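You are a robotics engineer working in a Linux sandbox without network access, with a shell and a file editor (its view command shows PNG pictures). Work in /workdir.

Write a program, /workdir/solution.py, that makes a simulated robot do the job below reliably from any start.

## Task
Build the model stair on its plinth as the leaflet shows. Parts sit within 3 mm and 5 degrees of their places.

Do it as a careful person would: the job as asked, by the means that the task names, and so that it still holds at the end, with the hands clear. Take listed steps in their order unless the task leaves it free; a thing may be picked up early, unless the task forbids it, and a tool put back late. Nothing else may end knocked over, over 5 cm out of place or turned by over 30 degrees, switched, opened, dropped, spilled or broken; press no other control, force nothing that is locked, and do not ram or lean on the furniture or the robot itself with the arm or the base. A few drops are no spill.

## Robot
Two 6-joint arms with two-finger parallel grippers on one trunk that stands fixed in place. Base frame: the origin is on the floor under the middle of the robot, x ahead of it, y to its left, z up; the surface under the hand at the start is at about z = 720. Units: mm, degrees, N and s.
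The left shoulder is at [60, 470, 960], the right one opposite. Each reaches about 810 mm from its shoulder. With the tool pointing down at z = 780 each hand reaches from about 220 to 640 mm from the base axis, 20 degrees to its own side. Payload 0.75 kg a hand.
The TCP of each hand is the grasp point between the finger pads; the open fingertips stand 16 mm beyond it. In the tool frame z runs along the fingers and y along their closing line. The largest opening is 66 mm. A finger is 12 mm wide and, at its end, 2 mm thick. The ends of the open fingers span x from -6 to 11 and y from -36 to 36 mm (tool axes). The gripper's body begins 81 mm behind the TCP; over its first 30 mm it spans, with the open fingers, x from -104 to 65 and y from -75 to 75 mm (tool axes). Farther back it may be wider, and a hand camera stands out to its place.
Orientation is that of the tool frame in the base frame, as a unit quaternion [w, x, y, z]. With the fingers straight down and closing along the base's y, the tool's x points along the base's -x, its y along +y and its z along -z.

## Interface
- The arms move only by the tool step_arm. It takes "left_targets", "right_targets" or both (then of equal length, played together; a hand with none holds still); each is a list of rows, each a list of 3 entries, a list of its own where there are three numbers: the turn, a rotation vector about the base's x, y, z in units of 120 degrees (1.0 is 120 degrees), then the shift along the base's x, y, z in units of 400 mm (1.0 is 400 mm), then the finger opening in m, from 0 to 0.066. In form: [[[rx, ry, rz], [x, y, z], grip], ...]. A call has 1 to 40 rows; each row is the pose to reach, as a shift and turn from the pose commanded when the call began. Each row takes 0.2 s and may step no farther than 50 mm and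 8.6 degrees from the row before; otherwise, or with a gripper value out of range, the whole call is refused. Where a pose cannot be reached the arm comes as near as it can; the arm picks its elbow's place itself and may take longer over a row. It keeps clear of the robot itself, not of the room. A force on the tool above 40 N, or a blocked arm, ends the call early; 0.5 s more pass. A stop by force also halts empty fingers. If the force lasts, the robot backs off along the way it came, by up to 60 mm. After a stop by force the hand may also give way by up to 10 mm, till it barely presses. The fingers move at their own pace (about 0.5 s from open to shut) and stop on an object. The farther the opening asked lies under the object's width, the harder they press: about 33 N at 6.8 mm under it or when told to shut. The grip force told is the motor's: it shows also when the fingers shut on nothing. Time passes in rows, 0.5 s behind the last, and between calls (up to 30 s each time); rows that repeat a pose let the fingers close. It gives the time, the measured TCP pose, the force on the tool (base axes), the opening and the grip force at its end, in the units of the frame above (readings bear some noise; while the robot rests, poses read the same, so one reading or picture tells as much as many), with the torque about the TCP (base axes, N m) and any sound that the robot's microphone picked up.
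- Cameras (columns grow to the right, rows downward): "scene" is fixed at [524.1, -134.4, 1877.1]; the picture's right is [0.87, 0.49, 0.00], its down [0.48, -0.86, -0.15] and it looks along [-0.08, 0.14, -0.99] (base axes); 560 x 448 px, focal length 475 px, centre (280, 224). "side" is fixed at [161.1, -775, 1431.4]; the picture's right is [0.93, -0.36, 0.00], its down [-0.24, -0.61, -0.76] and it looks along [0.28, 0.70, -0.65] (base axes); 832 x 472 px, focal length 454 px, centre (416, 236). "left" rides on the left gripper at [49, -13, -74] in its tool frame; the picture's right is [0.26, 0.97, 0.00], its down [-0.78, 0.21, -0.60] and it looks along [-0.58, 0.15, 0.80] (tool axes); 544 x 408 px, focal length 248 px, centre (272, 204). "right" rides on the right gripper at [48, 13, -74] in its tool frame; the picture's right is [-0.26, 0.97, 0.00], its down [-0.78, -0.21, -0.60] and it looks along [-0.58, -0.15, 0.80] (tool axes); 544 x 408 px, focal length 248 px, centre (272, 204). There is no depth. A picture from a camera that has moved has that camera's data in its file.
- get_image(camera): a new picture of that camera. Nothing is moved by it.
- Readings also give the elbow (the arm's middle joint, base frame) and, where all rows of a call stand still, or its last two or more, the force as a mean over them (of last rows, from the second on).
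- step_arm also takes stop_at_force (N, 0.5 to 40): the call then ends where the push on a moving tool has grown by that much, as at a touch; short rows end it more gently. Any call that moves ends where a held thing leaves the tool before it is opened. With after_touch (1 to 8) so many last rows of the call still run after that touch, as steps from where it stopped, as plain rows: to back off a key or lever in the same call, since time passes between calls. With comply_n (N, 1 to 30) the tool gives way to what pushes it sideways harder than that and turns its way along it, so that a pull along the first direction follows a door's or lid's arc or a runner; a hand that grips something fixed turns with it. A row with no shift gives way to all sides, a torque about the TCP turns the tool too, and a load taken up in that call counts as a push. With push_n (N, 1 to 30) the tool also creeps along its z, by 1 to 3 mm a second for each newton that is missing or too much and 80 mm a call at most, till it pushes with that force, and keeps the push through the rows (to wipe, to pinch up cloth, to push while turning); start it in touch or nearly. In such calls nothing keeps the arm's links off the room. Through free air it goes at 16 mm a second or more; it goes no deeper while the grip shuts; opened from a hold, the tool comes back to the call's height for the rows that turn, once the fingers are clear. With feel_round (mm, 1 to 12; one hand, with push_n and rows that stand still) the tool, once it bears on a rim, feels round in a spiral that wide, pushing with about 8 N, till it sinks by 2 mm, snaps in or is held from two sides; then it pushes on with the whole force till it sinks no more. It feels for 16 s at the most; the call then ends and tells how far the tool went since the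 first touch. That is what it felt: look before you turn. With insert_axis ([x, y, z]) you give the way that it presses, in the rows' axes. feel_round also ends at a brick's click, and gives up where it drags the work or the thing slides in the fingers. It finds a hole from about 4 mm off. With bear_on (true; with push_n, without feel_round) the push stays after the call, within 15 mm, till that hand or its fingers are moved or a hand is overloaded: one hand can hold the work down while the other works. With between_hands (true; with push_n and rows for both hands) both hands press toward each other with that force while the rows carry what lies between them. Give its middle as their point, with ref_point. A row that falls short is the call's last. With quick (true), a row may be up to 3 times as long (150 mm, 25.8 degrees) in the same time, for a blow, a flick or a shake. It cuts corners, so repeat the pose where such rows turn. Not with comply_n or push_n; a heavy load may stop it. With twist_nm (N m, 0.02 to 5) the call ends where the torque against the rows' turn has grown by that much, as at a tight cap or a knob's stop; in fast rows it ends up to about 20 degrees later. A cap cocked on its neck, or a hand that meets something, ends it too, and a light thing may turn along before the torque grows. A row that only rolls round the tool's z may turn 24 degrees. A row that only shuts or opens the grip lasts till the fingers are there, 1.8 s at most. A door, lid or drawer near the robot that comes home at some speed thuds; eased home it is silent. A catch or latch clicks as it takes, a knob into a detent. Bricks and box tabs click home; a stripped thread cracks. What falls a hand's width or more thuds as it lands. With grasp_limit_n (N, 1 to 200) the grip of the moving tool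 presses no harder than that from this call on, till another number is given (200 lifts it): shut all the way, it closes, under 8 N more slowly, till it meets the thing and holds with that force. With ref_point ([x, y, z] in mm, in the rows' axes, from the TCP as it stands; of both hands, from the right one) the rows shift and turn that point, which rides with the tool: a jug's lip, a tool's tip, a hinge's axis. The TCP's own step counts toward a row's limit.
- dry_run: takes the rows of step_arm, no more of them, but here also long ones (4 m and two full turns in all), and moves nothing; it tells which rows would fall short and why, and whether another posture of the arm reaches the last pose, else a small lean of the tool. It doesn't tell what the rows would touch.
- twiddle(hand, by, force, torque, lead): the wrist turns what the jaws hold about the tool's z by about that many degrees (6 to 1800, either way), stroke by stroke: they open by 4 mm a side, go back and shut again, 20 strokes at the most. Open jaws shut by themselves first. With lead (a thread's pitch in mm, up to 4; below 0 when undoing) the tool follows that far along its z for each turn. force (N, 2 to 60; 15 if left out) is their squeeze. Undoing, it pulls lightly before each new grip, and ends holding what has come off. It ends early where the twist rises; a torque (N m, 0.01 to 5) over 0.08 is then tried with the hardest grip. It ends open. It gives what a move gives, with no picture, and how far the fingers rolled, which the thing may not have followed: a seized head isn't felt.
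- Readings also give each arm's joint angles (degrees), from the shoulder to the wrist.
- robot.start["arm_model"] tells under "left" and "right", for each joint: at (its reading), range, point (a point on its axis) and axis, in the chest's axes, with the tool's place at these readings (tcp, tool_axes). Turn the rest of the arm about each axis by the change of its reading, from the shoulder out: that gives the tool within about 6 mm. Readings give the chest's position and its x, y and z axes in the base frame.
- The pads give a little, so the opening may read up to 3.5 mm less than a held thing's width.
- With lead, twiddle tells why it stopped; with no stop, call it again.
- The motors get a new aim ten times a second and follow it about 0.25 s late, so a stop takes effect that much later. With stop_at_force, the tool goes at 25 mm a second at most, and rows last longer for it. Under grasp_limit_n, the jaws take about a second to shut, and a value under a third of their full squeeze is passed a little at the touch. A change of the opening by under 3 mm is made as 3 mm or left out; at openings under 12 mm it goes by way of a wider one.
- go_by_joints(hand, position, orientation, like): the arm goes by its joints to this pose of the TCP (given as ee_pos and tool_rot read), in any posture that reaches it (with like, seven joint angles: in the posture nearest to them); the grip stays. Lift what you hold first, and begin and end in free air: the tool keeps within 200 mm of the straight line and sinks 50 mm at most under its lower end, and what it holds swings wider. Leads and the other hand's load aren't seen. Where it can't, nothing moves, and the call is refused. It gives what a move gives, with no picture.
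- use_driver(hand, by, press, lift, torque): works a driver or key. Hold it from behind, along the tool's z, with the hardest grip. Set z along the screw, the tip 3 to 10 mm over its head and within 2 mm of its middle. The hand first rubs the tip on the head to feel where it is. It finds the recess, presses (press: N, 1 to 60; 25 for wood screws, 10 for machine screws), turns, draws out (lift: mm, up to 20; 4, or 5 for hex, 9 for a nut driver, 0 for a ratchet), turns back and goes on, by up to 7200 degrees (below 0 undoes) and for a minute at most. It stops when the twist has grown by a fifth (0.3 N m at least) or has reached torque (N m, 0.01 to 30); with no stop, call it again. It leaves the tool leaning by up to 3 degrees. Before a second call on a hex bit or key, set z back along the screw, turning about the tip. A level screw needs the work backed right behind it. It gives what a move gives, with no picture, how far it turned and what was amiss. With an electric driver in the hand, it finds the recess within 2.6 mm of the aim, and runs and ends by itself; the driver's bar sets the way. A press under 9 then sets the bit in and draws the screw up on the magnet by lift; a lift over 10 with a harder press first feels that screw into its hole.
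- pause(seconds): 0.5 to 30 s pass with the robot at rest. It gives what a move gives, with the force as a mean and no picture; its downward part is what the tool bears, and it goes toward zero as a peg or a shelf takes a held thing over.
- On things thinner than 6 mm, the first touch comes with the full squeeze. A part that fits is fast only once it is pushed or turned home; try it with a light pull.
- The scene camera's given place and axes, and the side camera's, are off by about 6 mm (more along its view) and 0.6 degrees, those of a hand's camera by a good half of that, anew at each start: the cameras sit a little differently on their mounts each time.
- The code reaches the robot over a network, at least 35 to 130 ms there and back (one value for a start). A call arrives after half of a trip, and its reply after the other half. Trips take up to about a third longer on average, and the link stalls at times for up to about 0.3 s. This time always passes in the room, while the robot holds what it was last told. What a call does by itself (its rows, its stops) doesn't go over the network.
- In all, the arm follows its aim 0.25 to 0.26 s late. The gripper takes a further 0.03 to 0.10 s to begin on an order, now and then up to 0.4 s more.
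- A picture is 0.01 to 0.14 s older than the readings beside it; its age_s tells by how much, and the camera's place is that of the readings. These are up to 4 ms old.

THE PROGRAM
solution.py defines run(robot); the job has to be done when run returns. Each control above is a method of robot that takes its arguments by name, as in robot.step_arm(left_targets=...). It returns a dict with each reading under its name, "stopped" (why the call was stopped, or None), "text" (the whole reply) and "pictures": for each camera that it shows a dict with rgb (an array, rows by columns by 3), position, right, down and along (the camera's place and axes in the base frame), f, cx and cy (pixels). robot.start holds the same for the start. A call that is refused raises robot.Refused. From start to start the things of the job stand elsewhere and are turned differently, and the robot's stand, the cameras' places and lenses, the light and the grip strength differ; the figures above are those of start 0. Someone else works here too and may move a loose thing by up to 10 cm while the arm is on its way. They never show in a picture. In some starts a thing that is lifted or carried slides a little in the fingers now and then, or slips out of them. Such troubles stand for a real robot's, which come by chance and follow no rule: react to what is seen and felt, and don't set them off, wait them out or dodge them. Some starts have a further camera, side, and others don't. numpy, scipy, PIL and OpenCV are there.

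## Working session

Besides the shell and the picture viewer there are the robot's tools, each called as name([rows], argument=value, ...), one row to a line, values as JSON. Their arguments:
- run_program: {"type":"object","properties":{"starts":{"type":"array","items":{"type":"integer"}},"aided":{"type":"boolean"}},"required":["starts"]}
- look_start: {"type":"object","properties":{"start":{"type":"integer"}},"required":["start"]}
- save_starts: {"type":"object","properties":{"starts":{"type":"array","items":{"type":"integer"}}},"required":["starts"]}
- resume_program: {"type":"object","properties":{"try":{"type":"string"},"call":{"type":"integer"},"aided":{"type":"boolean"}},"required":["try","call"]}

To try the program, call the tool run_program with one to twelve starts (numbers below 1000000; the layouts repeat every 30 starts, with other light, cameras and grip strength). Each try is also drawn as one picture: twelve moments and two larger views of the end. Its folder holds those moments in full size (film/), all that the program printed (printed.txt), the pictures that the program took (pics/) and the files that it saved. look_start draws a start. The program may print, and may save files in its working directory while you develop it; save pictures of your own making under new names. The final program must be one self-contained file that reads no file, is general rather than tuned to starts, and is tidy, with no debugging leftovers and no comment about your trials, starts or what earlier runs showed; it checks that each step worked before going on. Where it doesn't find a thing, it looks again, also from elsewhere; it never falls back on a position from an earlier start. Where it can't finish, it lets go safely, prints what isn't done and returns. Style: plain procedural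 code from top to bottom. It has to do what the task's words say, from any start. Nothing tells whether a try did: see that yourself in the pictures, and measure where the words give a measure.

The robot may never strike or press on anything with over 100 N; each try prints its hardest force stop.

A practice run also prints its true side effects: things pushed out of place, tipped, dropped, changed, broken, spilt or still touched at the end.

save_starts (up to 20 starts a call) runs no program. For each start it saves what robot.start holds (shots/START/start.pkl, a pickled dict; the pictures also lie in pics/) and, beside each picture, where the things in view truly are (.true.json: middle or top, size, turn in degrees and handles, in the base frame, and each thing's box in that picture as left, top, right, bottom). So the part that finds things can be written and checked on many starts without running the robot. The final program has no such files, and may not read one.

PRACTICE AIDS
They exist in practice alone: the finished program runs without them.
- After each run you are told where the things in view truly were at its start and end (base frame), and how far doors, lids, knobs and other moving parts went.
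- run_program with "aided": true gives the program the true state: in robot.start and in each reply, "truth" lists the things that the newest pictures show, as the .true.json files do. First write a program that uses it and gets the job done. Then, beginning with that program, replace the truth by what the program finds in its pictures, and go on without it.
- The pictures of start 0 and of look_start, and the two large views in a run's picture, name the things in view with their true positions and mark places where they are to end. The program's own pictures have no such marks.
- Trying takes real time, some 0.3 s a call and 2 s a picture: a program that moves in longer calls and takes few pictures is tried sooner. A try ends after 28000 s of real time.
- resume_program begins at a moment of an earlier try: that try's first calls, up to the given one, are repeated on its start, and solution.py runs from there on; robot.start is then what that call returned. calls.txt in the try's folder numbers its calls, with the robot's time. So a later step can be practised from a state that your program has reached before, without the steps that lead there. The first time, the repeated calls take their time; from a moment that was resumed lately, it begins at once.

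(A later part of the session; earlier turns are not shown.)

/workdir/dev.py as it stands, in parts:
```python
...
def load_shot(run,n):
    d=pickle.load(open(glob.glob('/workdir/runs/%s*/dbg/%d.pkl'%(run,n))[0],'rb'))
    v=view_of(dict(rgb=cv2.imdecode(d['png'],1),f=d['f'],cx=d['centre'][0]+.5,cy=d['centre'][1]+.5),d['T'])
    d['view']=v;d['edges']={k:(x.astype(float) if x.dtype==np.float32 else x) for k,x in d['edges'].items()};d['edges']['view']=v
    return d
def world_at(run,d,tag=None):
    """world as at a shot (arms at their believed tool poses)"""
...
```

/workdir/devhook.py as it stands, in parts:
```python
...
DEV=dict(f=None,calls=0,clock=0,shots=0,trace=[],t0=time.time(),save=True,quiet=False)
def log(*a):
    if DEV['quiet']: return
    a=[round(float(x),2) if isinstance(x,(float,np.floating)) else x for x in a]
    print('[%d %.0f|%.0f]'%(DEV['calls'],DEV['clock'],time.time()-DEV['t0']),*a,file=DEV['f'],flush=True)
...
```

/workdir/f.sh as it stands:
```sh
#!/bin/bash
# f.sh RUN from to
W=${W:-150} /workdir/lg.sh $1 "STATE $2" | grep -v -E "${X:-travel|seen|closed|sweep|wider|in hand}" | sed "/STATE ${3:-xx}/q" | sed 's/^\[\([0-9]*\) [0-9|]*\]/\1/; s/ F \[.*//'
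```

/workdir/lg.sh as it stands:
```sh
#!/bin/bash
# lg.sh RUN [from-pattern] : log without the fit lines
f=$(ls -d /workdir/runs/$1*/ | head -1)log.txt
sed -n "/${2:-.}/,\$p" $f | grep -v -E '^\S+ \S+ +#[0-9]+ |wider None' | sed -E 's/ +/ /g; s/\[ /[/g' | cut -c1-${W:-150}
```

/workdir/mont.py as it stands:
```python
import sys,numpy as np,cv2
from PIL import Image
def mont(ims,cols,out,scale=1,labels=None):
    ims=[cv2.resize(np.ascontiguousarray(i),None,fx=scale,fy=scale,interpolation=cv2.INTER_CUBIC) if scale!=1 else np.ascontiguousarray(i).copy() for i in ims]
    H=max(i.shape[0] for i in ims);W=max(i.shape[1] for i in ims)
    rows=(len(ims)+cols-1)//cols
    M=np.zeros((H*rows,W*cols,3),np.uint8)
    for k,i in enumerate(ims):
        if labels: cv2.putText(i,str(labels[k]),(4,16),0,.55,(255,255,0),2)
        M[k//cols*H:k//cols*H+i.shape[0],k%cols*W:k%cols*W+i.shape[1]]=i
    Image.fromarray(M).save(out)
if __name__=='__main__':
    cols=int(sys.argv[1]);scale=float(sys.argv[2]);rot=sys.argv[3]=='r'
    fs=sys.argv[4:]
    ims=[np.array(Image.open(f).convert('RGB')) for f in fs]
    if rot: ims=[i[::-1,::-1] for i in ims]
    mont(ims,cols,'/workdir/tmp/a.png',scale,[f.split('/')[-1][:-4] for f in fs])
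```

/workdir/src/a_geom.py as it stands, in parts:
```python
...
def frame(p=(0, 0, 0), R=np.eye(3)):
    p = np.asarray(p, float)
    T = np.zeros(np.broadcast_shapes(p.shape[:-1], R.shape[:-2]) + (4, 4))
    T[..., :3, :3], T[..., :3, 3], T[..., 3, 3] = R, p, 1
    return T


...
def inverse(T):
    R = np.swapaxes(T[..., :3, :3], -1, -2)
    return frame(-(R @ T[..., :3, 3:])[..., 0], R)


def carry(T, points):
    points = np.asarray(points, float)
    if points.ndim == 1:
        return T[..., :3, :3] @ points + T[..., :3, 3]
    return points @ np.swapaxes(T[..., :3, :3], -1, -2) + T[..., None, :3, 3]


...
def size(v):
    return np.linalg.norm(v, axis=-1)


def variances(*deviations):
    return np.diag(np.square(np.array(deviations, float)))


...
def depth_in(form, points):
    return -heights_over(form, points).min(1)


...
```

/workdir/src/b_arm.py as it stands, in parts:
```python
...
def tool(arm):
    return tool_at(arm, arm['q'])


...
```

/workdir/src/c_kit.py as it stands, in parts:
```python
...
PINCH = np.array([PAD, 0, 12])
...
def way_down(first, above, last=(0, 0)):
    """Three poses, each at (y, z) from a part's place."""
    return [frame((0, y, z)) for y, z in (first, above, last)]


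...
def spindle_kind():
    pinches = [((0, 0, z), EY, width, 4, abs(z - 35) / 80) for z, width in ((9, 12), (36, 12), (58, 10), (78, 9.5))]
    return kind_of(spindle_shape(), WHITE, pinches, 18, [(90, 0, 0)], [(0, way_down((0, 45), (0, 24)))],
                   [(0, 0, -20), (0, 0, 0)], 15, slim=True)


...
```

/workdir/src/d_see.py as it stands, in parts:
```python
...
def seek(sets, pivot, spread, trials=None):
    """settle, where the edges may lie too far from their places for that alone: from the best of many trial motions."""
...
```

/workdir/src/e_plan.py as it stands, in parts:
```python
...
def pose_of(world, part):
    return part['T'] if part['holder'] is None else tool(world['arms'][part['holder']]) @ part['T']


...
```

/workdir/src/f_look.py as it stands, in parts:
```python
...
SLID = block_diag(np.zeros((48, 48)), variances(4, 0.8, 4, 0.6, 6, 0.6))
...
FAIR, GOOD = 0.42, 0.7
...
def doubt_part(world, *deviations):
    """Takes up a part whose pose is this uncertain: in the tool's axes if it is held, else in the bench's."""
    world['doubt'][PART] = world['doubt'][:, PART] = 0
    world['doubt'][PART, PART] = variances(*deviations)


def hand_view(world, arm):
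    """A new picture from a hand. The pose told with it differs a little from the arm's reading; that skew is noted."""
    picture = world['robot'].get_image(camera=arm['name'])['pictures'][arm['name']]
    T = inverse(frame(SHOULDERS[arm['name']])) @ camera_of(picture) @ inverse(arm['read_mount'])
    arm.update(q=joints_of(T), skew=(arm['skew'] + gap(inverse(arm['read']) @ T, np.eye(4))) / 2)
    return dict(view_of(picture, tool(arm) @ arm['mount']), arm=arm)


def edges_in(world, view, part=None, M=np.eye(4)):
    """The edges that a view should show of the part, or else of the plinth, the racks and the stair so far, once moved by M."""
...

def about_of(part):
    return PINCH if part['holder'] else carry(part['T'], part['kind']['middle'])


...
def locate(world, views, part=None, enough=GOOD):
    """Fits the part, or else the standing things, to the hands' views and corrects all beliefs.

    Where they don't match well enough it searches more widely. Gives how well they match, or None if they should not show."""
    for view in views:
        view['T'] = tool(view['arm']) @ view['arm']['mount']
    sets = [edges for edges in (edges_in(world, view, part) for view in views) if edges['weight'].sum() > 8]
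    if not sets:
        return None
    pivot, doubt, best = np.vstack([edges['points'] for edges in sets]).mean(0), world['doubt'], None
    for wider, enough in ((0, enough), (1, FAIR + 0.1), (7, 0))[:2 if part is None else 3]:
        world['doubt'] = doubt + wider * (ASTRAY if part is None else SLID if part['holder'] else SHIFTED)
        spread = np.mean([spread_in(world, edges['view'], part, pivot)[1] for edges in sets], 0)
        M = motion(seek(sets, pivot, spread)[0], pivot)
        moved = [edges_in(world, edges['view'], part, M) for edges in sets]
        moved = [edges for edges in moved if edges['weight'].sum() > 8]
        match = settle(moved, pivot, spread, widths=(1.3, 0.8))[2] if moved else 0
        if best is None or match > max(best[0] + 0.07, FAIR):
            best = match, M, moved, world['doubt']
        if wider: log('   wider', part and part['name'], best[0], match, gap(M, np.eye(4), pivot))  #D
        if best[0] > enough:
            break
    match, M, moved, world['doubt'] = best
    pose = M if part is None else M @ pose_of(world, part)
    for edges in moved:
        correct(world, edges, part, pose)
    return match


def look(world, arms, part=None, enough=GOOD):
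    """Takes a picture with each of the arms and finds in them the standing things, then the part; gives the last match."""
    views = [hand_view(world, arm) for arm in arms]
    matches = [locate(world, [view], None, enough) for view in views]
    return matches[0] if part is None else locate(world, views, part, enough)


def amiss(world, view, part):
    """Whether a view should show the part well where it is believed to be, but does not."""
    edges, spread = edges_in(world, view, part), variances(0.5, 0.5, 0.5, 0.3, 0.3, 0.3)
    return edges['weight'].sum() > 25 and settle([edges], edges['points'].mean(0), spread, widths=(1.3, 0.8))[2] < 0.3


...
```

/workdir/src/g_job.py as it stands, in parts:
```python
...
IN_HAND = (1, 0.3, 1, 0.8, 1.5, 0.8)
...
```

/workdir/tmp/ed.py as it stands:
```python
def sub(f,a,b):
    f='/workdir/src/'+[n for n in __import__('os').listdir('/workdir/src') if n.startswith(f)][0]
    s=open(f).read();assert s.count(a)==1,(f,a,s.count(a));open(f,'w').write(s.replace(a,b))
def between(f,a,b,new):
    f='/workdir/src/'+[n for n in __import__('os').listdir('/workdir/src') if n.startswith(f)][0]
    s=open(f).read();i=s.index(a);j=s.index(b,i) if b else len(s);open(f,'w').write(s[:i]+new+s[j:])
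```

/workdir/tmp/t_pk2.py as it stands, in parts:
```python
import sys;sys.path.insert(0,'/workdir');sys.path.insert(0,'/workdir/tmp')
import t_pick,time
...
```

```bash
cd /workdir; X="travel|wider|posts" ./f.sh 049_start148 "tall post" "tread 1" | grep -v '#' | cut -c1-170 | head -90
```

```text
697 STATE tall post call 697
697 PLAN tall post 0 0 0 right at [-1. -0. 63.] dir [-0.6 -0. -0.8] cl [-0. 1. -0.]
707 seen tall post [-4.59 -3.38 -1.3 -1.19 1.6 0.19]
708 closed 19.4 for 19.8 tool moved [0.09 0.58 -0.5 -0.02 0.11 0.12]
709 INJECT 6 10
713 in hand [0.37 0. -0.29 0. -0.1 0. ] 19.1
713 PLAN tall post 0.12 0 0 right at [-1. -0. 63.] dir [-0.6 -0. -0.8] cl [-0. 1. -0.]
714 STOPPED right stopped in row 13 (right hand): the force on the tool passed its limit at 40 N (the readings are from after the stop); t
715 aim set right [15.08 30.02 92.13 -18.07 76.51 -34.26] [-0.12 0.2 0.34 0.15 -0.31 -0.03]
717 PLAN tall post 1.12 0 0 right at [1. 0. 63.] dir [0.6 0. -0.8] cl [0. -1. -0.]
722 at 0.13 [-0.97 0.02 42.05 1.82 -0.29 -0.69]
725 PLAN tall post 2.12 0 0 right at [2. 0. 63.] dir [0.6 -0. -0.8] cl [0. -1. 0.]
730 at 0.18 [-0.69 -1.17 42.43 0.08 -0.16 -0.37]
733 PLAN tall post 3.12 0 0 right at [2. 0. 63.] dir [0.6 -0. -0.8] cl [0. -1. 0.]
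733 SET DOWN tall post (array([-197.89, -147.49, 16. ]), array([-0. , -0. , -105.89]))
742 inspect V20 tall post [0.35 0.32 0.32 0.31 0.3 0.29] [90. -11. -11.] [-205. -181. 9.] TRUE None
745 inspect V21 tall post [0.53 0.52 0.52 0.49 0.49 0.49] [-89. 12. -11.] [-210. -195. 10.] TRUE None
747 inspect V22 tall post [0.61 0.6 0.6 0.6 0.58 0.58] [-90. 11. -11.] [-210. -195. 10.] TRUE None
747 PLAN tall post 4.12 0 0 right at [-0. 2. 110.] dir [-0. 0.8 -0.6] cl [-1. -0. 0.]
755 seen tall post [0.64 0.04 0.09 0.32 0.94 0.19]
756 closed 18.7 for 19.8 tool moved [0.86 0.24 0.04 -0.02 -0.07 0.09]
758 in hand [0.72 -0.12 0.86 -0.15 0.79 0.41] 18.7
758 PLAN tall post 4.25 0 0 right at [-0. 1. 111.] dir [0. 0.8 -0.6] cl [-1. -0. -0.]
762 at 0.7 [1.96 1.35 42.42 1.96 -0.37 -1.15]
765 at 0.74 [0.75 -1.43 28.89 -0.09 -0.37 -0.18]
769 lower 0 12.84 0 h 13.87 off [0.21 0.07 13.87 0.16 0.01 -0.35]
772 lower 0 6.87 0 h 5.02 off [0.25 -0.08 5.02 -0.09 -0.04 -0.13]
775 lower 0 -2 0 h 0.11 off [0.27 0.08 0.11 -0.2 0.02 -0.29]
780 PUT tall post 0.7 [0.09 0.18 0.24 0.01 0.07 0.01]
782 STATE spindle 1 call 782
782 PLAN spindle 1 0 0 0 right at [0. -0. 35.] dir [0.2 -0.4 -0.9] cl [1. 0. 0.]
793 seen spindle 1 [-0.1 0.08 0.02 0.07 -0.04 -0.01]
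794 closed 10.1 for 12.0 tool moved [-0.33 -0.43 -0.17 0.08 -0.09 -0.26]
795 INJECT 8 10
799 in hand [0.09 0. -0.25 0. -0.03 0. ] 8.8
799 PLAN spindle 1 0.12 0 0 right at [0. -1. 35.] dir [0.2 -0.4 -0.9] cl [1. 0. 0.]
804 at 0.26 [7.57 0.87 59.26 0.86 -1.11 -0.22]
807 AMISS tread 1
807 SET DOWN spindle 1 (array([-165.53, -96.75, 11.52]), array([24.37, 73.37, -126.69]))
814 PUT tread 1 0 [0. 0. 0. 0. 0. 0.]
817 PUT tread 1 0.72 [1.33 0.61 1.38 -0.28 2.11 -0.13]
819 PUT tread 1 0.77 [0.32 2.04 4.05 -1.27 3.53 -1.03]
819 RESEAT tread 1 3.37 left at [-57. 1. -0.] dir [0.9 0. -0.5] cl [0. 1. 0.]
832 seen tread 1 [4.55 -0.25 8.01 1.63 -15.33 3.12]
833 closed 0.0 for 50.1 tool moved [-32.59 -4.94 2.73 1.5 5.48 -3.23]
835 RESEAT tread 1 inf left at [55. 1. 0.] dir [0. 0. 1.] cl [0. 1. 0.]
835 RESEAT tread 1 inf left at [55. 1. 0.] dir [0. 0. 1.] cl [0. 1. 0.]
835 STATE tread 1 call 835
```

```bash
cd /workdir; X="travel|wider|posts" ./f.sh 049_start144 "spindle 1" "spindle 3" | grep -v '#' | cut -c1-170 | head -120
```

```text
1001 STATE spindle 1 call 1001
1001 PLAN spindle 1 0 0 0 left at [0. -0. 35.] dir [0.2 -0.4 -0.9] cl [1. 0. 0.]
1010 seen spindle 1 [-0.26 -0.14 0.04 0.01 0.09 0.01]
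1011 closed 10.4 for 12.0 tool moved [0.17 -0.96 0.31 0.09 0.1 0.24]
1012 INJECT 4 10
1016 in hand [0.92 0. -0.18 -0. -0.13 0. ] 9.7
1016 PLAN spindle 1 0.12 0 0 left at [1. -1. 35.] dir [0.2 -0.4 -0.9] cl [1. 0. 0.]
1020 at 0.28 [2.21 -1.46 46.7 -0.11 -0.14 -0.07]
1023 PLAN spindle 1 1.12 0 0 left at [1. 1. 35.] dir [0.4 0.3 -0.9] cl [-1. 1. 0.]
1029 at 0.52 [-2.51 -6.69 44.65 -5.44 4.55 -0.06]
1032 at 0.43 [0.65 -2.11 34.9 0.33 -0.29 -0.75]
1036 lower 0 27.19 0 h 33.98 off [1.49 -3.09 33.97 0.06 -1.01 -0.5 ]
1039 at 0.44 [1.59 0.65 35.65 -0.69 0.01 0.14]
1042 at 0.45 [2.3 0.34 34.98 -0.52 -0.4 0.02]
1046 lower 0 23.68 0 h 23.91 off [1.19 -2.23 23.91 -0.41 -0.14 0.36]
1049 lower 0 16.91 0 h 13.18 off [-0.51 -0.23 13.18 0.08 0.17 0.26]
1052 lower 0 5.18 0 h 1.02 off [-0.97 0. 1.02 0.1 0.25 0.24]
1057 PUT spindle 1 0.07 [0. 0. 0. 0. 0. 0.]
1063 PUT spindle 1 0.03 [0. 0. 0. 0. 0. 0.]
1066 PUT spindle 1 0.07 [0. 0. 0. 0. 0. 0.]
1068 AMISS tread 1
1068 PUT tread 1 0 [0. 0. 0. 0. 0. 0.]
1070 PUT tread 1 0.62 [-1.52 3.4 2.06 -5.71 -1.54 0.7 ]
1072 PUT tread 1 0.67 [-2.45 5.59 4.04 -10.2 -0.01 -0.67]
1072 RESEAT tread 1 6.21 left at [-57. 1. -0.] dir [0.6 0. -0.8] cl [-0. -1. -0.]
1083 seen tread 1 [-0.08 0.35 0.2 -0.34 0.2 0.27]
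1084 closed 49.3 for 50.1 tool moved [0.72 -0.03 0.5 -0.08 -0.23 -0.08]
1087 at 0.68 [-1.69 5.31 4.52 -11.37 -0.08 -0.78]
1090 at 0.63 [0.59 0.99 13.96 -0.26 -0.14 0.33]
1094 lower 0 0 0 h 7.86 off [-1.24 0.48 7.79 0.28 0.18 0.01]
1097 lower 0 0 0 h 11.2 off [1.03 -0.52 11.13 -0.02 0.09 0.17]
1100 lower 0 0 0 h 11.74 off [1.1 -0.59 11.6 -0.2 -0.12 0.18]
1103 lower 0 0 0 h 11.09 off [-1.14 -0.24 10.93 -0.12 -0.18 0.07]
1106 lower 0 0 0 h 9.66 off [-1.71 0.44 9.63 -0.06 -0.02 0.16]
1109 lower 0 0 0 h 9.84 off [-0.23 -0.23 9.63 0.14 0.34 0.09]
1114 PUT tread 1 0.72 [-0.31 0.38 0.03 -0.08 -0.36 -0.08]
1117 scene spindle 1
1118 afar V34 spindle 1 [0.62 0.56 0.55 0.07 0.03] [63. -62. -68.] [116. 105. 13.] TRUE None
1120 inspect V35 spindle 1 [0.34 0.31 0.3 0.29 0.26 0.25] [72. -45. -51.] [106. 84. 13.] TRUE None
1122 inspect V36 spindle 1 [0.55 0.55 0.39 0.31 0.3 0.3 ] [83. 10. -155.] [108. 101. 36.] TRUE None
1122 PLAN spindle 1 2.12 0 0 left at [1. 1. 78.] dir [0.7 0.6 -0.3] cl [-1. 1. 0.]
1132 seen spindle 1 [0.03 0.08 0. -0. 0.05 0.01]
1133 closed 8.3 for 9.5 tool moved [0.2 0.59 -0.3 0.08 -0.1 0.03]
1135 in hand [-0.49 -0. -0.32 -0.09 0.49 0.35] 8.5
1135 PLAN spindle 1 2.25 0 0 left at [1. 1. 77.] dir [0.7 0.6 -0.3] cl [-1. 1. -0.]
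1140 at 0.82 [0.01 -2.57 45.38 -0. 0.23 0.4 ]
1143 at 0.79 [-0.02 -0.47 31.32 0.15 -0.23 0.03]
1147 lower 0 17.48 0 h 15.83 off [-0.49 0.24 15.83 0.22 -0.02 0.02]
1150 lower 0 7.83 0 h 6.49 off [0.03 -0.28 6.49 0.05 -0.31 -0.17]
1153 lower 0 -1.51 0 h 0.56 off [0.33 -0.34 0.56 -0.05 -0.3 -0.12]
1158 PUT spindle 1 0.72 [0.07 0.05 0.11 0.04 0.02 0. ]
1160 AMISS tread 3
1160 PUT tread 3 0 [0. 0. 0. 0. 0. 0.]
1164 PUT tread 3 0.75 [0.14 -0.32 -0.67 0.54 -0.04 -0.08]
1164 STATE spindle 2 call 1164
1164 PLAN spindle 2 0 0 0 left at [0. -1. 57.] dir [0.4 -0.6 -0.7] cl [1. 0. 0.]
1173 seen spindle 2 [-0.32 -0.17 0.03 -0.02 0.09 -0. ]
1174 closed 9.5 for 10.0 tool moved [0.04 0.25 -0.33 0.12 -0.15 -0.13]
1175 INJECT 9 10
1179 in hand [-0.38 0. -0.09 -0. -0.02 0. ] 4.7
1179 PLAN spindle 2 0.12 0 0 left at [0. -0. 57.] dir [0.4 -0.6 -0.7] cl [1. 0. 0.]
1183 at 0.3 [6.39 -0.11 59.53 -0.06 -1.44 -0.58]
1186 at 0.43 [11.83 -2.71 58.35 -0.55 -5.6 -1.01]
1190 lower 0 50.82 0 h 57.98 off [2.81 -0.36 57.98 -0.71 -0.63 0.28]
1193 at 0.45 [10.99 -2.6 49.25 0.39 -2.27 -1.09]
1196 at 0.42 [6.24 -1.83 50.56 -0.82 1.03 -0.65]
1200 lower 0 43.24 0 h 50.54 off [4.48 -1.42 50.54 -0.47 -0.7 -0.31]
1203 at 0.45 [5.51 -2.62 50.6 -0.51 -1.45 -0.63]
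1206 at 0.43 [6.18 -3.08 50.47 -0.51 -1.9 -0.75]
1210 lower 0 43.59 0 h 50.51 off [4.95 -2.44 50.51 -0.21 -0.89 -0.23]
1213 at 0.43 [6.75 -3.92 50.62 -0.55 -1.86 -0.78]
1216 at 0.41 [7.27 -2.77 50.5 -0.34 -2.24 -0.78]
1220 lower 0 43.5 0 h 50.36 off [3.36 -1.39 50.36 -0.74 -0.86 0.1 ]
1223 at 0.46 [4.06 -3.2 48.91 -0.69 -0.09 -1.65]
1226 at 0.41 [5.02 -4.08 48.98 -0.24 -2.06 -1.16]
1230 lower 0 41.69 0 h 42.23 off [7.83 -2.13 42.12 -0.93 -5.68 0.1 ]
1233 lower 0 35.23 0 h 37.17 off [2.64 -5.04 37.1 -0.61 -4.68 -2.19]
1236 lower 0 30.17 0 h 15.09 off [-10.44 -3.72 15.08 0.05 1.46 0.1 ]
1239 lower 0 7.09 0 h -18.74 off [-11.75 7.46 -18.76 1.17 2.47 0.84]
1244 PUT spindle 2 0.54 [14.17 -12.04 -0.83 -0.01 -0.12 -3.8 ]
1248 PUT spindle 2 0.45 [-8.71 40.6 -1.81 0.21 -1.98 -0.35]
1250 PUT spindle 2 0.07 [0. 0. 0. 0. 0. 0.]
1253 scene spindle 2
1254 afar V37 spindle 2 [0. 0. 0. 0. 0.] [66. 75. 75.] [-30. -579. 6.] TRUE None
1254 sweep spindle 2 [42. 24.3 24.6]
1256 afar V38 spindle 2 [0.02 0.02 0.02 0.02 0.02] [35. 107. 107.] [286. -527. 6.] TRUE None
1256 sweep spindle 2 [60. 0. 0.]
1258 afar V39 spindle 2 [0.26 0.25 0.2 0.17 0.15] [2. -126. -126.] [312. -402. 6.] TRUE None
1261 inspect V40 spindle 2 [0.] [2. -126. -126.] [313. -402. 6.] TRUE None
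1263 inspect V41 spindle 2 [0.] [2. -127. -127.] [312. -402. 6.] TRUE None
1263 sweep spindle 2 [-50. 0. 0.]
1266 afar V42 spindle 2 [0.12 0.12 0. 0. 0. ] [-49. 133. 67.] [-62. 18. 102.] TRUE None
1268 inspect V43 spindle 2 [0.08 0. 0. 0. 0. 0. ] [-49. 135. 64.] [-61. 15. 102.] TRUE None
1270 inspect V44 spindle 2 [0.13 0.03 0. 0. 0. 0. ] [80. -38. 33.] [-52. 35. 32.] TRUE None
1272 inspect V45 spindle 2 [0.27 0.02 0.02 0.01] [78. -38. 32.] [-53. 33. 33.] TRUE None
1274 inspect V46 spindle 2 [0.23 0.05 0.04 0.03 0.03 0.03] [80. -39. 32.] [-54. 33. 31.] TRUE None
1274 sweep spindle 2 [60. 210. 0.]
1276 afar V47 spindle 2 [0.03 0. 0. 0. 0. ] [57. 111. 94.] [162. -13. 18.] TRUE None
1276 sweep spindle 2 [-160. 0. 0.]
1278 afar V48 spindle 2 [0.05 0.02 0.01 0.01 0. ] [50. -93. -93.] [-39. -536. 6.] TRUE None
1278 sweep spindle 2 [-50. 210. 0.]
1280 afar V49 spindle 2 [0.17 0.01 0. 0. 0. ] [13. 121. 121.] [-56. -506. 6.] TRUE None
1283 inspect V50 spindle 2 [0.] [13. 121. 121.] [-56. -505. 6.] TRUE None
1285 inspect V51 spindle 2 [0.] [13. 121. 121.] [-56. -505. 6.] TRUE None
1285 sweep spindle 2 [60. -210. 0.]
1287 afar V52 spindle 2 [0.21 0.19 0.18 0.17 0.14] [89. -14. -14.] [155. 169. 6.] TRUE None
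1290 inspect V53 spindle 2 [0.] [89. -15. -15.] [155. 169. 6.] TRUE None
1292 inspect V54 spindle 2 [0. 0. 0. 0. 0. 0.] [83. 69. 64.] [86. 210. 10.] TRUE None
1292 sweep spindle 2 [-50. -210. 0.]
1295 afar V55 spindle 2 [0 0 0 0 0] [60. -8. -8.] [9. 91. 59.] TRUE None
1295 sweep spindle 2 [-160. 210. 0.]
1298 afar V56 spindle 2 [0.04 0.03 0.02 0.02 0.01] [-20. -138. -110.] [-138. 83. 21.] TRUE None
1298 sweep spindle 2 [-160. -210. 0.]
1301 afar V57 spindle 2 [0.03 0.02 0. 0. 0. ] [-36. -120. -93.] [-92. -176. 15.] TRUE None
1302 scene spindle 2
1303 afar V58 spindle 2 [0. 0. 0. 0. 0.] [69. 70. 70.] [-48. -584. 6.] TRUE None
1303 sweep spindle 2 [42. 24.3 24.6]
1305 afar V59 spindle 2 [0.1 0.1 0.02 0.02 0. ] [-9. 109. 129.] [-63. 10. 82.] TRUE None
1305 sweep spindle 2 [60. 0. 0.]
1307 afar V60 spindle 2 [0.24 0.17 0.16 0.15 0.15] [10. -123. -123.] [164. -380. 6.] TRUE None
```

```bash
cd /workdir; for d in runs/0[234]*; do f=$d/log.txt; [ -f $f ] || continue; grep -q INJECT $f && continue; n=$(grep -c -E "LOST" $f); [ $n -gt 0 ] && { echo $d; grep -E "LOST" $f | cut -c1-110; }; done; echo; echo "big in-hand corrections:"; python3 - <<'EOF'
import glob,re
import numpy as np
for f in sorted(glob.glob('/workdir/runs/0[34]*/log.txt')):
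    t=open(f).read()
    if 'INJECT' in t: continue
    for l in t.splitlines():
        m=re.search(r'(in hand|  at ).*?\[([^\]]*)\]',l[12:])
        if m and 'in hand' in l:
            v=np.array(m.group(2).split(),float)
            if np.linalg.norm(v[:3])>3.5 or np.linalg.norm(v[3:])>8: print(f[14:27],l[:120])
EOF
```

```text
runs/030_start6
[621 1161|729] LOST tread 3 0.0 [ 17.41 -34.31 134.31]
runs/035_start3
[679 1268|751] LOST tread 3 0.0 [-127.08  126.48  115.65]
runs/036_start40
[82 238|131] LOST bored string 0.0 [ 109.93 -196.53   97.73]
runs/041_start44
[449 852|594] LOST tread 3 0.0 [-165.62  299.1    36.01]
runs/045_start100
[120 330|251] LOST handrail 0.0 [ -55.06 -312.24   13.08]
runs/045_start90
[93 265|219] LOST bored string 0.0 [ 73.16 -73.49 311.49]
runs/045_start92
[382 770|681] LOST tread 2 0.0 [-15.03 106.43 151.23]
[405 856|765] LOST tread 2 0.0 [-124.44  164.     73.05]

big in-hand corrections:
030_start2/lo [189 356|232]   in hand 0.69 [-2.51  0.47  3.44  1.33 -1.11  0.7 ] 5.0
030_start2/lo [223 408|268]   in hand 0.76 [-1.87  0.31  3.02  1.08 -2.64  1.52] 5.0
030_start8/lo [68 170|93]   in hand 0.54 [-2.12 -0.09  2.99  0.54  0.14  0.16] 13.6
034_start4/lo [560 1066|633]   in hand 0.72 [-7.46 -0.37  6.02  1.72  0.98  0.01] 19.4
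034_start5/lo [672 1290|799]   in hand 0.61 [-3.71  0.09  5.74 -0.12  0.5  -0.21] 19.2
034_start7/lo [888 1629|990]   in hand 0.55 [-3.91  0.04  7.3  -0.41  0.97 -0.19] 19.2
035_start10/l [255 491|292]   in hand 0.74 [ 0.66  0.44  4.3   1.04 -2.14  1.  ] 5.1
035_start10/l [270 518|307]   in hand 0.62 [ 3.56 -0.12 -0.66 -0.45  0.25  0.24] 5.1
035_start10/l [313 606|359]   in hand 0.71 [ 0.9   0.38  4.22  1.12 -2.38  1.3 ] 5.1
035_start10/l [903 1741|1046]   in hand 0.65 [-2.18  0.38  6.9  -1.14 -1.77  1.03] 28.2
035_start2/lo [237 463|297]   in hand 0.72 [-3.7   0.51  1.97  1.45 -4.27  1.52] 5.0
036_start26/l [353 720|460]   in hand 0.72 [-2.05 -0.41  4.92  0.48 -0.92 -0.4 ] 49.5
036_start26/l [1036 1972|1216]   in hand 0.13 [ 4.09 -0.    2.46 -0.    0.13  0.  ] 17.4
041_start35/l [600 1132|800]   in hand 0.64 [-4.87  0.03  5.39  0.21  1.11 -0.02] 19.1
041_start93/l [878 1689|1030]   in hand 0.82 [-1.54  0.2   4.    0.44  1.77  0.47] 6.7
044_start40/l [116 286|151]   in hand 0.7 [ 0.16  0.34  4.43 -1.35  1.78  0.5 ] 15.0
044_start70/l [132 328|168]   in hand 0.72 [-1.28  0.41  3.69 -0.9  -0.24  0.25] 15.1
045_start100/ [148 458|394]   in hand 0.7 [ 0.63  0.37  5.07  0.1   0.56 -0.19] 15.1
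045_start130/ [134 313|251]   in hand 0.72 [ 0.09 -0.26  5.17  0.17 -0.61 -0.22] 14.8
045_start90/l [92 259|213]   in hand 0.71 [-8.71  0.57 10.36  0.57 -0.81  0.02] 13.3
045_start92/l [268 537|495]   in hand 0.63 [-4.21  0.56 -5.32  0.15  3.94  0.6 ] 4.8
045_start94/l [149 336|250]   in hand 0.56 [ 0.09 -0.58 -4.57  0.06  0.13 -0.78] 5.0
```

```bash
cd /workdir; python3 - <<'EOF'
import sys; sys.path.insert(0,'/workdir/tmp')
from ed import *
sub('c',"pinches, 18, [(90, 0, 0)], [(0, way_down((0, 45), (0, 24)))],","pinches, 18, [(90, 0, 0), (-90, 0, 0)], [(0, way_down((0, 45), (0, 24)))],")
sub('f',"""def about_of(part):
""","""def edge_sets(world, views, part, M=np.eye(4)):
    \"\"\"edges_in, for those of the views that should show enough of them.\"\"\"
    return [edges for edges in (edges_in(world, view, part, M) for view in views) if edges['weight'].sum() > 8]


def about_of(part):
""")
sub('f',"""    sets = [edges for edges in (edges_in(world, view, part) for view in views) if edges['weight'].sum() > 8]
    if not sets:
        return None
""","""    sets = edge_sets(world, views, part)
    if not sets:
        return None
""")
sub('f',"""        moved = [edges_in(world, edges['view'], part, M) for edges in sets]
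        moved = [edges for edges in moved if edges['weight'].sum() > 8]
""","""        moved = edge_sets(world, [edges['view'] for edges in sets], part, M)
""")
between('f',"def look(world, arms","def amiss(",'''def slid_far(world, views, part, match):
    """Tries a held part far along its length; tells whether it fits the views much better than match there, and then moves it."""
    held, form, found = part['T'], part['kind']['form'], [(match + 0.15, None)]
    for T in held @ frame(np.outer(np.r_[-75:-10:10, 15:80:10], np.eye(3)[part['kind']['extent'].argmax()])):
        part['T'] = T
        sets = edge_sets(world, views, part) if depth_in(form, carry(inverse(T), [PINCH])) > -3 else []
        if sum(edges['weight'].sum() for edges in sets) > 30:
            pivot = carry(tool(world['arms'][part['holder']]), PINCH)
            x, _, fit = seek(sets, pivot, variances(2, 2, 2, 2, 2, 2) + 12 * np.outer(*[np.r_[pose_of(world, part)[:3, 2], 0, 0, 0]] * 2))
            found.append((fit, T))
    log('  slid?', part['name'], np.array([f[0] for f in found]))  #D
    best = max(found, key=lambda entry: entry[0])[1]
    part['T'] = held if best is None else best
    return best is not None


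def look(world, arms, part=None, enough=GOOD):
    """Takes a picture with each of the arms and finds in them the standing things, then the part; gives the last match."""
    views = [hand_view(world, arm) for arm in arms]
    matches = [locate(world, [view], None, enough) for view in views]
    if part is None:
        return matches[0]
    match = locate(world, views, part, enough)
    if part['holder'] and match is not None and match < 0.55 and slid_far(world, views, part, match):
        world['doubt'] += SLID
        match = locate(world, views, part)
    return match


''')
EOF
grep -n "resting_guesses\|len(part\['rests'\])" src/*.py; ls runs/049_start148/pics | grep png | sed -n '225,262p' | tr '\n' ' '; sed -n 697,725p runs/049_start148/calls.txt | tr '\n' ';'
```

```text
src/f_look.py:279:def resting_guesses(world, view, part, count):
src/f_look.py:389:    if len(part['rests']) > 1:
src/f_look.py:392:        guesses += resting_guesses(world, views[-1], part, count if len(part['rests']) < 3 else 2)
src/g_job.py:82:    kind, found, views, loose = part['kind'], [(0, T)], [], 0.5 if len(part['rests']) == 1 else 2
1616_right.png 161_left.png 1620_right.png 1629_scene.png 1632_right.png 1634_right.png 1637_right.png 1639_right.png 1641_right.png 1643_right.png 1645_right.png 1647_right.png 1649_right.png 1651_right.png 1653_right.png 1655_right.png 1658_right.png 1660_right.png 1662_right.png 1664_right.png 1666_right.png 1668_right.png 166_left.png 1670_right.png 1672_scene.png 1674_right.png 1676_right.png 1678_right.png 167_right.png 1680_right.png 1682_right.png 1684_right.png 1686_right.png 1688_right.png 1690_right.png 1692_right.png 1694_right.png 1696_right.png 697 1514.8 s get_image;698 1520.9 s step_arm;699 1522.2 s step_arm;700 1527.7 s step_arm;701 1527.7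 s get_image;702 1530.3 s step_arm;703 1531.9 s step_arm;704 1532.0 s get_image;705 1533.7 s step_arm;706 1535.2 s step_arm;707 1536.8 s step_arm;708 1538.1 s step_arm;709 1539.9 s step_arm;710 1541.5 s step_arm;711 1543.0 s step_arm;712 1544.4 s step_arm;713 1544.6 s get_image;714 1548.4 s step_arm;715 1549.2 s go_by_joints;716 1549.3 s get_image;717 1549.4 s get_image;718 1555.8 s step_arm;719 1558.0 s step_arm;720 1563.0 s step_arm;721 1563.0 s get_image;722 1563.1 s get_image;723 1565.7 s step_arm;724 1565.7 s get_image;725 1565.9 s get_image;
```

```bash
cd /workdir; python3 - <<'EOF'
import sys; sys.path.insert(0,'/workdir/tmp')
from ed import *
between('f',"def slid_far(","def look(",'''def slid_far(world, views, part, match):
    """Tries a held part far along its length; tells whether it fits the views much better than match there, and if so moves it."""
    held, pivot, found = part['T'], carry(tool(world['arms'][part['holder']]), PINCH), [(match + 0.12, part['T'])]
    for T in held @ frame(np.outer(np.r_[-75:-10:10, 15:80:10], np.eye(3)[part['kind']['extent'].argmax()])):
        part['T'] = T
        sets = edge_sets(world, views, part) if depth_in(part['kind']['form'], carry(inverse(T), [PINCH])) > -3 else []
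        if sum(edges['weight'].sum() for edges in sets) > 20:
            found.append((seek(sets, pivot, variances(3, 3, 3, 2, 2, 2))[2], T))
    log('  slid?', part['name'], np.array([f[0] for f in found]))  #D
    part['T'] = max(found, key=lambda entry: entry[0])[1]
    return part['T'] is not held


''')
EOF
cat > tmp/t_slide.py <<'EOF'
import sys; sys.path.insert(0,'/workdir')
exec(open('/workdir/dev.py').read())
import re,copy
DEV['quiet']=True
rng=np.random.default_rng(1)
for run in sys.argv[1:]:
    L=open(glob.glob('/workdir/runs/%s*/log.txt'%run)[0]).read().splitlines()
    for i,l in enumerate(L):
        if 'in hand' not in l: continue
        m=re.search(r'#(\d+) (\w+) (short post|tall post|spindle \d|handrail)',L[i-1])
        if not m: continue
        d=load_shot(run,int(m.group(1)));out=[]
        for s in (0,20,35):
            world=world_at(run,d,'handrail');part=next(p for p in world['parts'] if p['name']==m.group(3));arm=world['arms'][part['holder']]
            true=part['T'].copy();axis=np.eye(3)[part['kind']['extent'].argmax()]
            down=np.sign(pose_of(world,part)[2,:3]@axis) or 1
            part['T']=true@frame(s*down*axis)
            if depth_in(part['kind']['form'],carry(inverse(part['T']),[PINCH]))<-3: out.append('-');continue
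            doubt_part(world,*IN_HAND);view=dict(d['view'],arm=arm)
            hand_view=lambda w,a:view
            m0=locate(copy.deepcopy(world) if 0 else world,[view],part)
            t=time.time();m1=look(world,[arm],part)
            out.append('%d: %.2f>%.2f err %.0f (%.0fs)'%(s,m0 or 0,m1 or 0,size(carry(part['T']-true,part['kind']['middle'])),time.time()-t))
        print(run,m.group(3),' | '.join(out),flush=True)
EOF
OMP_NUM_THREADS=1 python3 tmp/t_slide.py 046_start96 046_start97 046_start98 046_start99
```

```text
046_start96 short post 0: 0.64>0.63 err 0 (0s) | 20: 0.55>0.55 err 20 (0s) | -
046_start96 short post 0: 0.75>0.75 err 1 (0s) | 20: 0.66>0.66 err 20 (0s) | 35: 0.66>0.66 err 35 (0s)
046_start96 tall post 0: 0.69>0.69 err 1 (0s) | 20: 0.66>0.66 err 20 (0s) | 35: 0.59>0.58 err 35 (0s)
046_start96 spindle 1 0: 0.70>0.71 err 1 (0s) | 20: 0.57>0.52 err 19 (0s) | 35: 0.52>0.62 err 43 (0s)
046_start96 spindle 2 0: 0.53>0.53 err 0 (2s) | 20: 0.20>0.52 err 2 (2s) | 35: 0.09>0.57 err 1 (2s)
046_start96 spindle 3 0: 0.47>0.47 err 2 (2s) | 20: 0.51>0.54 err 14 (2s) | 35: 0.45>0.45 err 35 (2s)
046_start96 spindle 4 0: 0.48>0.50 err 1 (2s) | 20: 0.28>0.48 err 1 (2s) | 35: 0.27>0.51 err 1 (2s)
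046_start96 handrail 0: 0.82>0.82 err 1 (0s) | 20: 0.64>0.64 err 19 (0s) | 35: 0.63>0.63 err 35 (0s)
046_start97 short post - | 20: 0.77>0.78 err 2 (0s) | 35: 0.77>0.78 err 2 (0s)
046_start97 tall post 0: 0.85>0.85 err 0 (0s) | 20: 0.86>0.86 err 20 (0s) | 35: 0.87>0.87 err 35 (0s)
046_start97 spindle 1 0: 0.65>0.65 err 0 (0s) | 20: 0.48>0.49 err 21 (2s) | 35: 0.88>0.90 err 37 (0s)
046_start97 spindle 2 0: 0.29>0.29 err 0 (1s) | 20: 0.27>0.27 err 20 (1s) | 35: 0.62>0.57 err 39 (0s)
046_start97 spindle 3 0: 0.28>0.32 err 45 (2s) | 20: 0.27>0.32 err 45 (2s) | 35: 0.54>0.52 err 32 (1s)
046_start97 spindle 4 0: 0.79>0.79 err 0 (0s) | 20: 0.43>0.61 err 23 (1s) | 35: 0.56>0.79 err 1 (2s)
046_start97 handrail 0: 0.72>0.72 err 1 (0s) | 20: 0.60>0.61 err 20 (0s) | 35: 0.56>0.57 err 35 (0s)
046_start97 handrail 0: 0.75>0.75 err 1 (0s) | 20: 0.53>0.75 err 2 (4s) | 35: 0.48>0.75 err 2 (4s)
046_start98 short post 0: 0.72>0.71 err 1 (0s) | 20: 0.66>0.66 err 20 (0s) | 35: 0.66>0.66 err 35 (0s)
046_start98 short post 0: 0.65>0.65 err 0 (0s) | 20: 0.66>0.66 err 0 (0s) | 35: 0.38>0.65 err 0 (2s)
046_start98 tall post 0: 0.64>0.65 err 1 (0s) | 20: 0.60>0.59 err 20 (0s) | 35: 0.56>0.57 err 35 (0s)
046_start98 spindle 1 0: 0.76>0.77 err 1 (0s) | 20: 0.46>0.78 err 1 (1s) | 35: 0.48>0.56 err 33 (0s)
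046_start98 spindle 1 0: 0.94>0.95 err 1 (0s) | 20: 0.31>0.96 err 4 (2s) | 35: 0.46>1.00 err 2 (2s)
046_start98 spindle 2 0: 0.65>0.66 err 0 (0s) | 20: 0.30>0.67 err 0 (2s) | 35: 0.17>0.68 err 1 (2s)
046_start98 spindle 3 0: 0.31>0.31 err 0 (1s) | 20: 0.11>0.26 err 5 (2s) | 35: 0.04>0.30 err 0 (1s)
046_start98 spindle 4 0: 0.57>0.56 err 0 (0s) | 20: 0.44>0.45 err 20 (2s) | 35: 0.24>0.57 err 1 (2s)
046_start98 handrail 0: 0.71>0.71 err 1 (0s) | 20: 0.53>0.72 err 2 (4s) | 35: 0.49>0.72 err 2 (5s)
046_start99 short post 0: 0.66>0.67 err 0 (0s) | 20: 0.60>0.61 err 20 (0s) | -
046_start99 short post 0: 0.65>0.66 err 1 (0s) | 20: 0.60>0.60 err 20 (0s) | 35: 0.53>0.65 err 9 (2s)
046_start99 tall post 0: 0.76>0.76 err 0 (0s) | 20: 0.72>0.72 err 20 (0s) | 35: 0.69>0.69 err 35 (0s)
046_start99 spindle 1 0: 0.63>0.64 err 1 (0s) | 20: 0.30>0.62 err 2 (1s) | 35: 0.23>0.62 err 1 (1s)
046_start99 spindle 2 0: 0.61>0.61 err 0 (0s) | 20: 0.13>0.40 err 5 (1s) | 35: 0.24>0.24 err 35 (1s)
046_start99 spindle 3 0: 0.38>0.39 err 0 (1s) | 20: 0.14>0.36 err 5 (1s) | 35: 0.21>0.39 err 0 (1s)
046_start99 spindle 4 0: 0.49>0.48 err 0 (2s) | 20: 0.07>0.43 err 5 (2s) | 35: 0.02>0.49 err 1 (2s)
046_start99 handrail 0: 0.69>0.69 err 1 (1s) | 20: 0.63>0.63 err 20 (1s) | 35: 0.64>0.64 err 35 (1s)
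046_start99 handrail 0: 0.73>0.73 err 0 (0s) | 20: 0.67>0.67 err 19 (1s) | 35: 0.59>0.59 err 34 (1s)
```

```bash
cd /workdir; python3 - <<'EOF'
import sys; sys.path.insert(0,'/workdir/tmp')
from ed import *
sub('f',"""    if part['holder'] and match is not None and match < 0.55 and slid_far(world, views, part, match):
""","""    if part['holder'] and len(views) > 1 and (match or 0) < 0.6 and slid_far(world, views, part, match or 0):
""")
EOF
cat > tmp/t_slide2.py <<'EOF'
import sys; sys.path.insert(0,'/workdir')
exec(open('/workdir/dev.py').read())
import re,copy
DEV['quiet']=True
for run in sys.argv[1:]:
    L=open(glob.glob('/workdir/runs/%s*/log.txt'%run)[0]).read().splitlines();seen=set()
    for i,l in enumerate(L):
        if '   at ' not in l: continue
        ms=[re.search(r'#(\d+) (\w+) (short post|tall post|spindle \d|handrail|riser 2|bored string|tread 2)',L[i-k]) for k in (2,1)]
        ms=[m for m in ms if m]
        if not ms or ms[0].group(3) in seen: continue
        seen.add(ms[0].group(3))
        if len(ms)<2: print('one view',L[i]);continue
        ds=[load_shot(run,int(m.group(1))) for m in ms];out=[]
        for s in (0,12,20,35):
            world=world_at(run,ds[-1],'handrail');part=next(p for p in world['parts'] if p['name']==ms[0].group(3));arm=world['arms'][part['holder']]
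            true=part['T'].copy();axis=np.eye(3)[part['kind']['extent'].argmax()]
            down=np.sign(pose_of(world,part)[2,:3]@axis) or 1
            part['T']=true@frame(s*down*axis)
            if s and depth_in(part['kind']['form'],carry(inverse(part['T']),[PINCH]))<-3: out.append('-');continue
            doubt_part(world,*IN_HAND);V={d['who']:dict(d['view'],arm=world['arms'][d['who']]) for d in ds}
            hand_view=lambda w,a:V[a['name']]
            t=time.time();m1=look(world,[v['arm'] for v in V.values()],part)
            out.append('%d: %.2f err %.0f (%.0fs)'%(s,m1 or 0,size(carry(part['T']-true,part['kind']['middle'])),time.time()-t))
        print(run,part['name'],' | '.join(out),flush=True)
EOF
(OMP_NUM_THREADS=1 python3 tmp/t_slide2.py 046_start96 046_start97 046_start101 > tmp/o1.txt &  OMP_NUM_THREADS=1 python3 tmp/t_slide2.py 046_start98 046_start99 046_start102 > tmp/o2.txt; wait); cat tmp/o1.txt tmp/o2.txt
```

```text
046_start96 bored string 0: 0.81 err 0 (1s) | 12: 0.80 err 0 (1s) | - | -
046_start96 riser 2 0: 0.66 err 1 (1s) | 12: 0.65 err 1 (1s) | 20: 0.66 err 1 (1s) | 35: 0.66 err 1 (3s)
046_start96 tread 2 0: 0.49 err 1 (4s) | 12: 0.50 err 1 (4s) | 20: 0.50 err 1 (3s) | 35: 0.50 err 1 (3s)
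046_start96 short post 0: 0.54 err 0 (4s) | 12: 0.55 err 3 (5s) | 20: 0.55 err 3 (5s) | 35: 0.60 err 77 (6s)
046_start96 tall post 0: 0.80 err 1 (0s) | 12: 0.80 err 13 (1s) | 20: 0.81 err 1 (5s) | 35: 0.80 err 1 (1s)
046_start96 spindle 1 0: 0.67 err 0 (1s) | 12: 0.69 err 4 (1s) | 20: 0.67 err 1 (4s) | 35: 0.69 err 0 (4s)
046_start96 spindle 2 0: 0.71 err 0 (1s) | 12: 0.74 err 0 (4s) | 20: 0.71 err 1 (4s) | 35: 0.71 err 0 (4s)
046_start96 spindle 3 0: 0.65 err 1 (1s) | 12: 0.64 err 1 (1s) | 20: 0.52 err 56 (4s) | 35: 0.53 err 35 (3s)
046_start96 spindle 4 0: 0.66 err 0 (1s) | 12: 0.67 err 2 (1s) | 20: 0.64 err 2 (1s) | 35: 0.67 err 1 (4s)
046_start96 handrail 0: 0.59 err 1 (7s) | 12: 0.54 err 12 (7s) | 20: 0.52 err 20 (6s) | 35: 0.55 err 35 (6s)
046_start97 bored string 0: 0.77 err 0 (1s) | 12: 0.78 err 0 (1s) | - | -
046_start97 riser 2 0: 0.77 err 0 (0s) | 12: 0.57 err 12 (2s) | 20: 0.73 err 0 (2s) | 35: 0.77 err 0 (3s)
046_start97 tread 2 0: 0.60 err 1 (1s) | - | - | -
046_start97 short post 0: 0.70 err 0 (1s) | - | 20: 0.48 err 20 (4s) | 35: 0.51 err 18 (6s)
one view [630 1216|1196]   at 0.87 [ 0.32 -1.65 43.67 -0.91 -0.45  0.44]
046_start97 spindle 1 0: 0.79 err 1 (1s) | 12: 0.75 err 1 (1s) | 20: 0.78 err 1 (3s) | 35: 0.70 err 33 (1s)
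046_start97 spindle 2 0: 0.74 err 1 (1s) | 12: 0.76 err 1 (3s) | 20: 0.73 err 1 (2s) | 35: 0.74 err 1 (3s)
046_start97 spindle 3 0: 0.77 err 0 (1s) | 12: 0.77 err 2 (1s) | 20: 0.72 err 2 (3s) | 35: 0.53 err 34 (1s)
046_start97 spindle 4 0: 0.75 err 0 (1s) | 12: 0.78 err 1 (1s) | 20: 0.76 err 1 (3s) | 35: 0.46 err 33 (3s)
046_start97 handrail 0: 0.62 err 1 (2s) | 12: 0.57 err 12 (7s) | 20: 0.58 err 20 (7s) | 35: 0.58 err 35 (6s)
046_start101 bored string 0: 0.66 err 0 (1s) | 12: 0.67 err 0 (1s) | - | -
046_start101 riser 2 0: 0.67 err 0 (1s) | 12: 0.68 err 1 (1s) | 20: 0.66 err 1 (1s) | 35: 0.67 err 1 (3s)
046_start101 tread 2 0: 0.76 err 0 (1s) | - | - | -
046_start101 short post 0: 0.62 err 0 (1s) | - | 20: 0.50 err 20 (3s) | 35: 0.50 err 20 (4s)
046_start101 tall post 0: 0.79 err 1 (1s) | 12: 0.79 err 1 (1s) | 20: 0.77 err 1 (4s) | 35: 0.78 err 1 (4s)
046_start101 spindle 1 0: 0.60 err 0 (3s) | 12: 0.62 err 1 (1s) | 20: 0.60 err 1 (1s) | 35: 0.63 err 1 (3s)
046_start101 spindle 2 0: 0.61 err 0 (1s) | 12: 0.49 err 14 (4s) | 20: 0.42 err 10 (4s) | 35: 0.55 err 11 (4s)
046_start101 spindle 3 0: 0.75 err 0 (1s) | 12: 0.62 err 1 (1s) | 20: 0.63 err 44 (4s) | 35: 0.74 err 0 (3s)
046_start101 spindle 4 0: 0.62 err 0 (1s) | 12: 0.62 err 2 (3s) | 20: 0.59 err 4 (3s) | 35: 0.61 err 1 (3s)
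046_start101 handrail 0: 0.64 err 1 (1s) | 12: 0.59 err 12 (8s) | 20: 0.55 err 19 (8s) | 35: 0.64 err 1 (10s)
046_start98 bored string 0: 0.84 err 1 (0s) | 12: 0.85 err 1 (3s) | 20: 0.82 err 1 (4s) | -
046_start98 riser 2 0: 0.64 err 1 (1s) | 12: 0.61 err 1 (1s) | 20: 0.62 err 1 (1s) | 35: 0.62 err 1 (3s)
046_start98 tread 2 0: 0.67 err 1 (1s) | 12: 0.67 err 1 (1s) | 20: 0.66 err 1 (1s) | 35: 0.66 err 1 (1s)
046_start98 short post 0: 0.59 err 0 (3s) | 12: 0.59 err 0 (3s) | 20: 0.57 err 0 (4s) | 35: 0.59 err 0 (5s)
046_start98 tall post 0: 0.66 err 0 (1s) | 12: 0.62 err 12 (1s) | 20: 0.61 err 20 (1s) | 35: 0.58 err 35 (5s)
046_start98 spindle 1 0: 0.77 err 0 (1s) | 12: 0.77 err 4 (1s) | 20: 0.78 err 3 (3s) | 35: 0.76 err 1 (3s)
046_start98 spindle 2 0: 0.75 err 0 (1s) | 12: 0.59 err 4 (4s) | 20: 0.74 err 1 (4s) | 35: 0.75 err 1 (4s)
046_start98 spindle 3 0: 0.75 err 0 (1s) | 12: 0.74 err 1 (1s) | 20: 0.74 err 1 (4s) | 35: 0.76 err 1 (3s)
046_start98 spindle 4 0: 0.72 err 1 (1s) | 12: 0.72 err 3 (1s) | 20: 0.61 err 8 (1s) | 35: 0.75 err 1 (4s)
046_start98 handrail 0: 0.59 err 1 (8s) | 12: 0.53 err 12 (7s) | 20: 0.59 err 1 (8s) | 35: 0.59 err 1 (7s)
046_start99 bored string 0: 0.79 err 0 (1s) | 12: 0.79 err 0 (1s) | 20: 0.79 err 0 (1s) | 35: 0.80 err 0 (1s)
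046_start99 riser 2 0: 0.72 err 1 (0s) | 12: 0.73 err 1 (2s) | 20: 0.69 err 5 (2s) | 35: 0.71 err 1 (3s)
046_start99 tread 2 0: 0.75 err 0 (1s) | - | - | -
046_start99 short post 0: 0.61 err 0 (1s) | 12: 0.61 err 0 (1s) | 20: 0.60 err 0 (2s) | 35: 0.56 err 3 (5s)
046_start99 tall post 0: 0.74 err 0 (1s) | 12: 0.74 err 12 (1s) | 20: 0.74 err 0 (5s) | 35: 0.74 err 0 (5s)
046_start99 spindle 1 0: 0.84 err 0 (0s) | 12: 0.83 err 1 (3s) | 20: 0.85 err 1 (3s) | 35: 0.84 err 2 (4s)
046_start99 spindle 2 0: 0.64 err 1 (1s) | 12: 0.64 err 1 (1s) | 20: 0.63 err 1 (3s) | 35: 0.64 err 1 (3s)
046_start99 spindle 3 0: 0.75 err 0 (1s) | 12: 0.76 err 0 (1s) | 20: 0.76 err 0 (1s) | 35: 0.75 err 0 (3s)
046_start99 spindle 4 0: 0.69 err 1 (1s) | 12: 0.69 err 2 (1s) | 20: 0.69 err 2 (1s) | 35: 0.69 err 1 (3s)
046_start99 handrail 0: 0.72 err 0 (1s) | 12: 0.67 err 12 (1s) | 20: 0.63 err 19 (1s) | 35: 0.74 err 0 (8s)
046_start102 bored string 0: 0.80 err 0 (0s) | 12: 0.80 err 0 (3s) | 20: 0.81 err 3 (4s) | -
046_start102 riser 2 0: 0.64 err 0 (1s) | 12: 0.66 err 0 (1s) | 20: 0.67 err 0 (1s) | 35: 0.65 err 0 (3s)
046_start102 tread 2 0: 0.66 err 1 (1s) | - | - | -
046_start102 short post 0: 0.70 err 1 (0s) | 12: 0.70 err 2 (1s) | 20: 0.70 err 11 (1s) | 35: 0.69 err 2 (1s)
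046_start102 tall post 0: 0.76 err 0 (1s) | 12: 0.66 err 11 (1s) | 20: 0.64 err 20 (1s) | 35: 0.63 err 35 (1s)
046_start102 spindle 1 0: 0.91 err 0 (0s) | 12: 0.91 err 1 (3s) | 20: 0.91 err 1 (3s) | 35: 0.91 err 1 (3s)
046_start102 spindle 2 0: 0.65 err 1 (1s) | 12: 0.68 err 2 (4s) | 20: 0.67 err 2 (4s) | 35: 0.67 err 2 (4s)
046_start102 spindle 3 0: 0.72 err 0 (1s) | 12: 0.72 err 0 (2s) | 20: 0.57 err 6 (4s) | 35: 0.73 err 0 (4s)
046_start102 spindle 4 0: 0.71 err 0 (1s) | 12: 0.71 err 6 (1s) | 20: 0.70 err 2 (4s) | 35: 0.70 err 0 (4s)
046_start102 handrail 0: 0.65 err 2 (1s) | 12: 0.64 err 12 (1s) | 20: 0.64 err 20 (1s) | -
```

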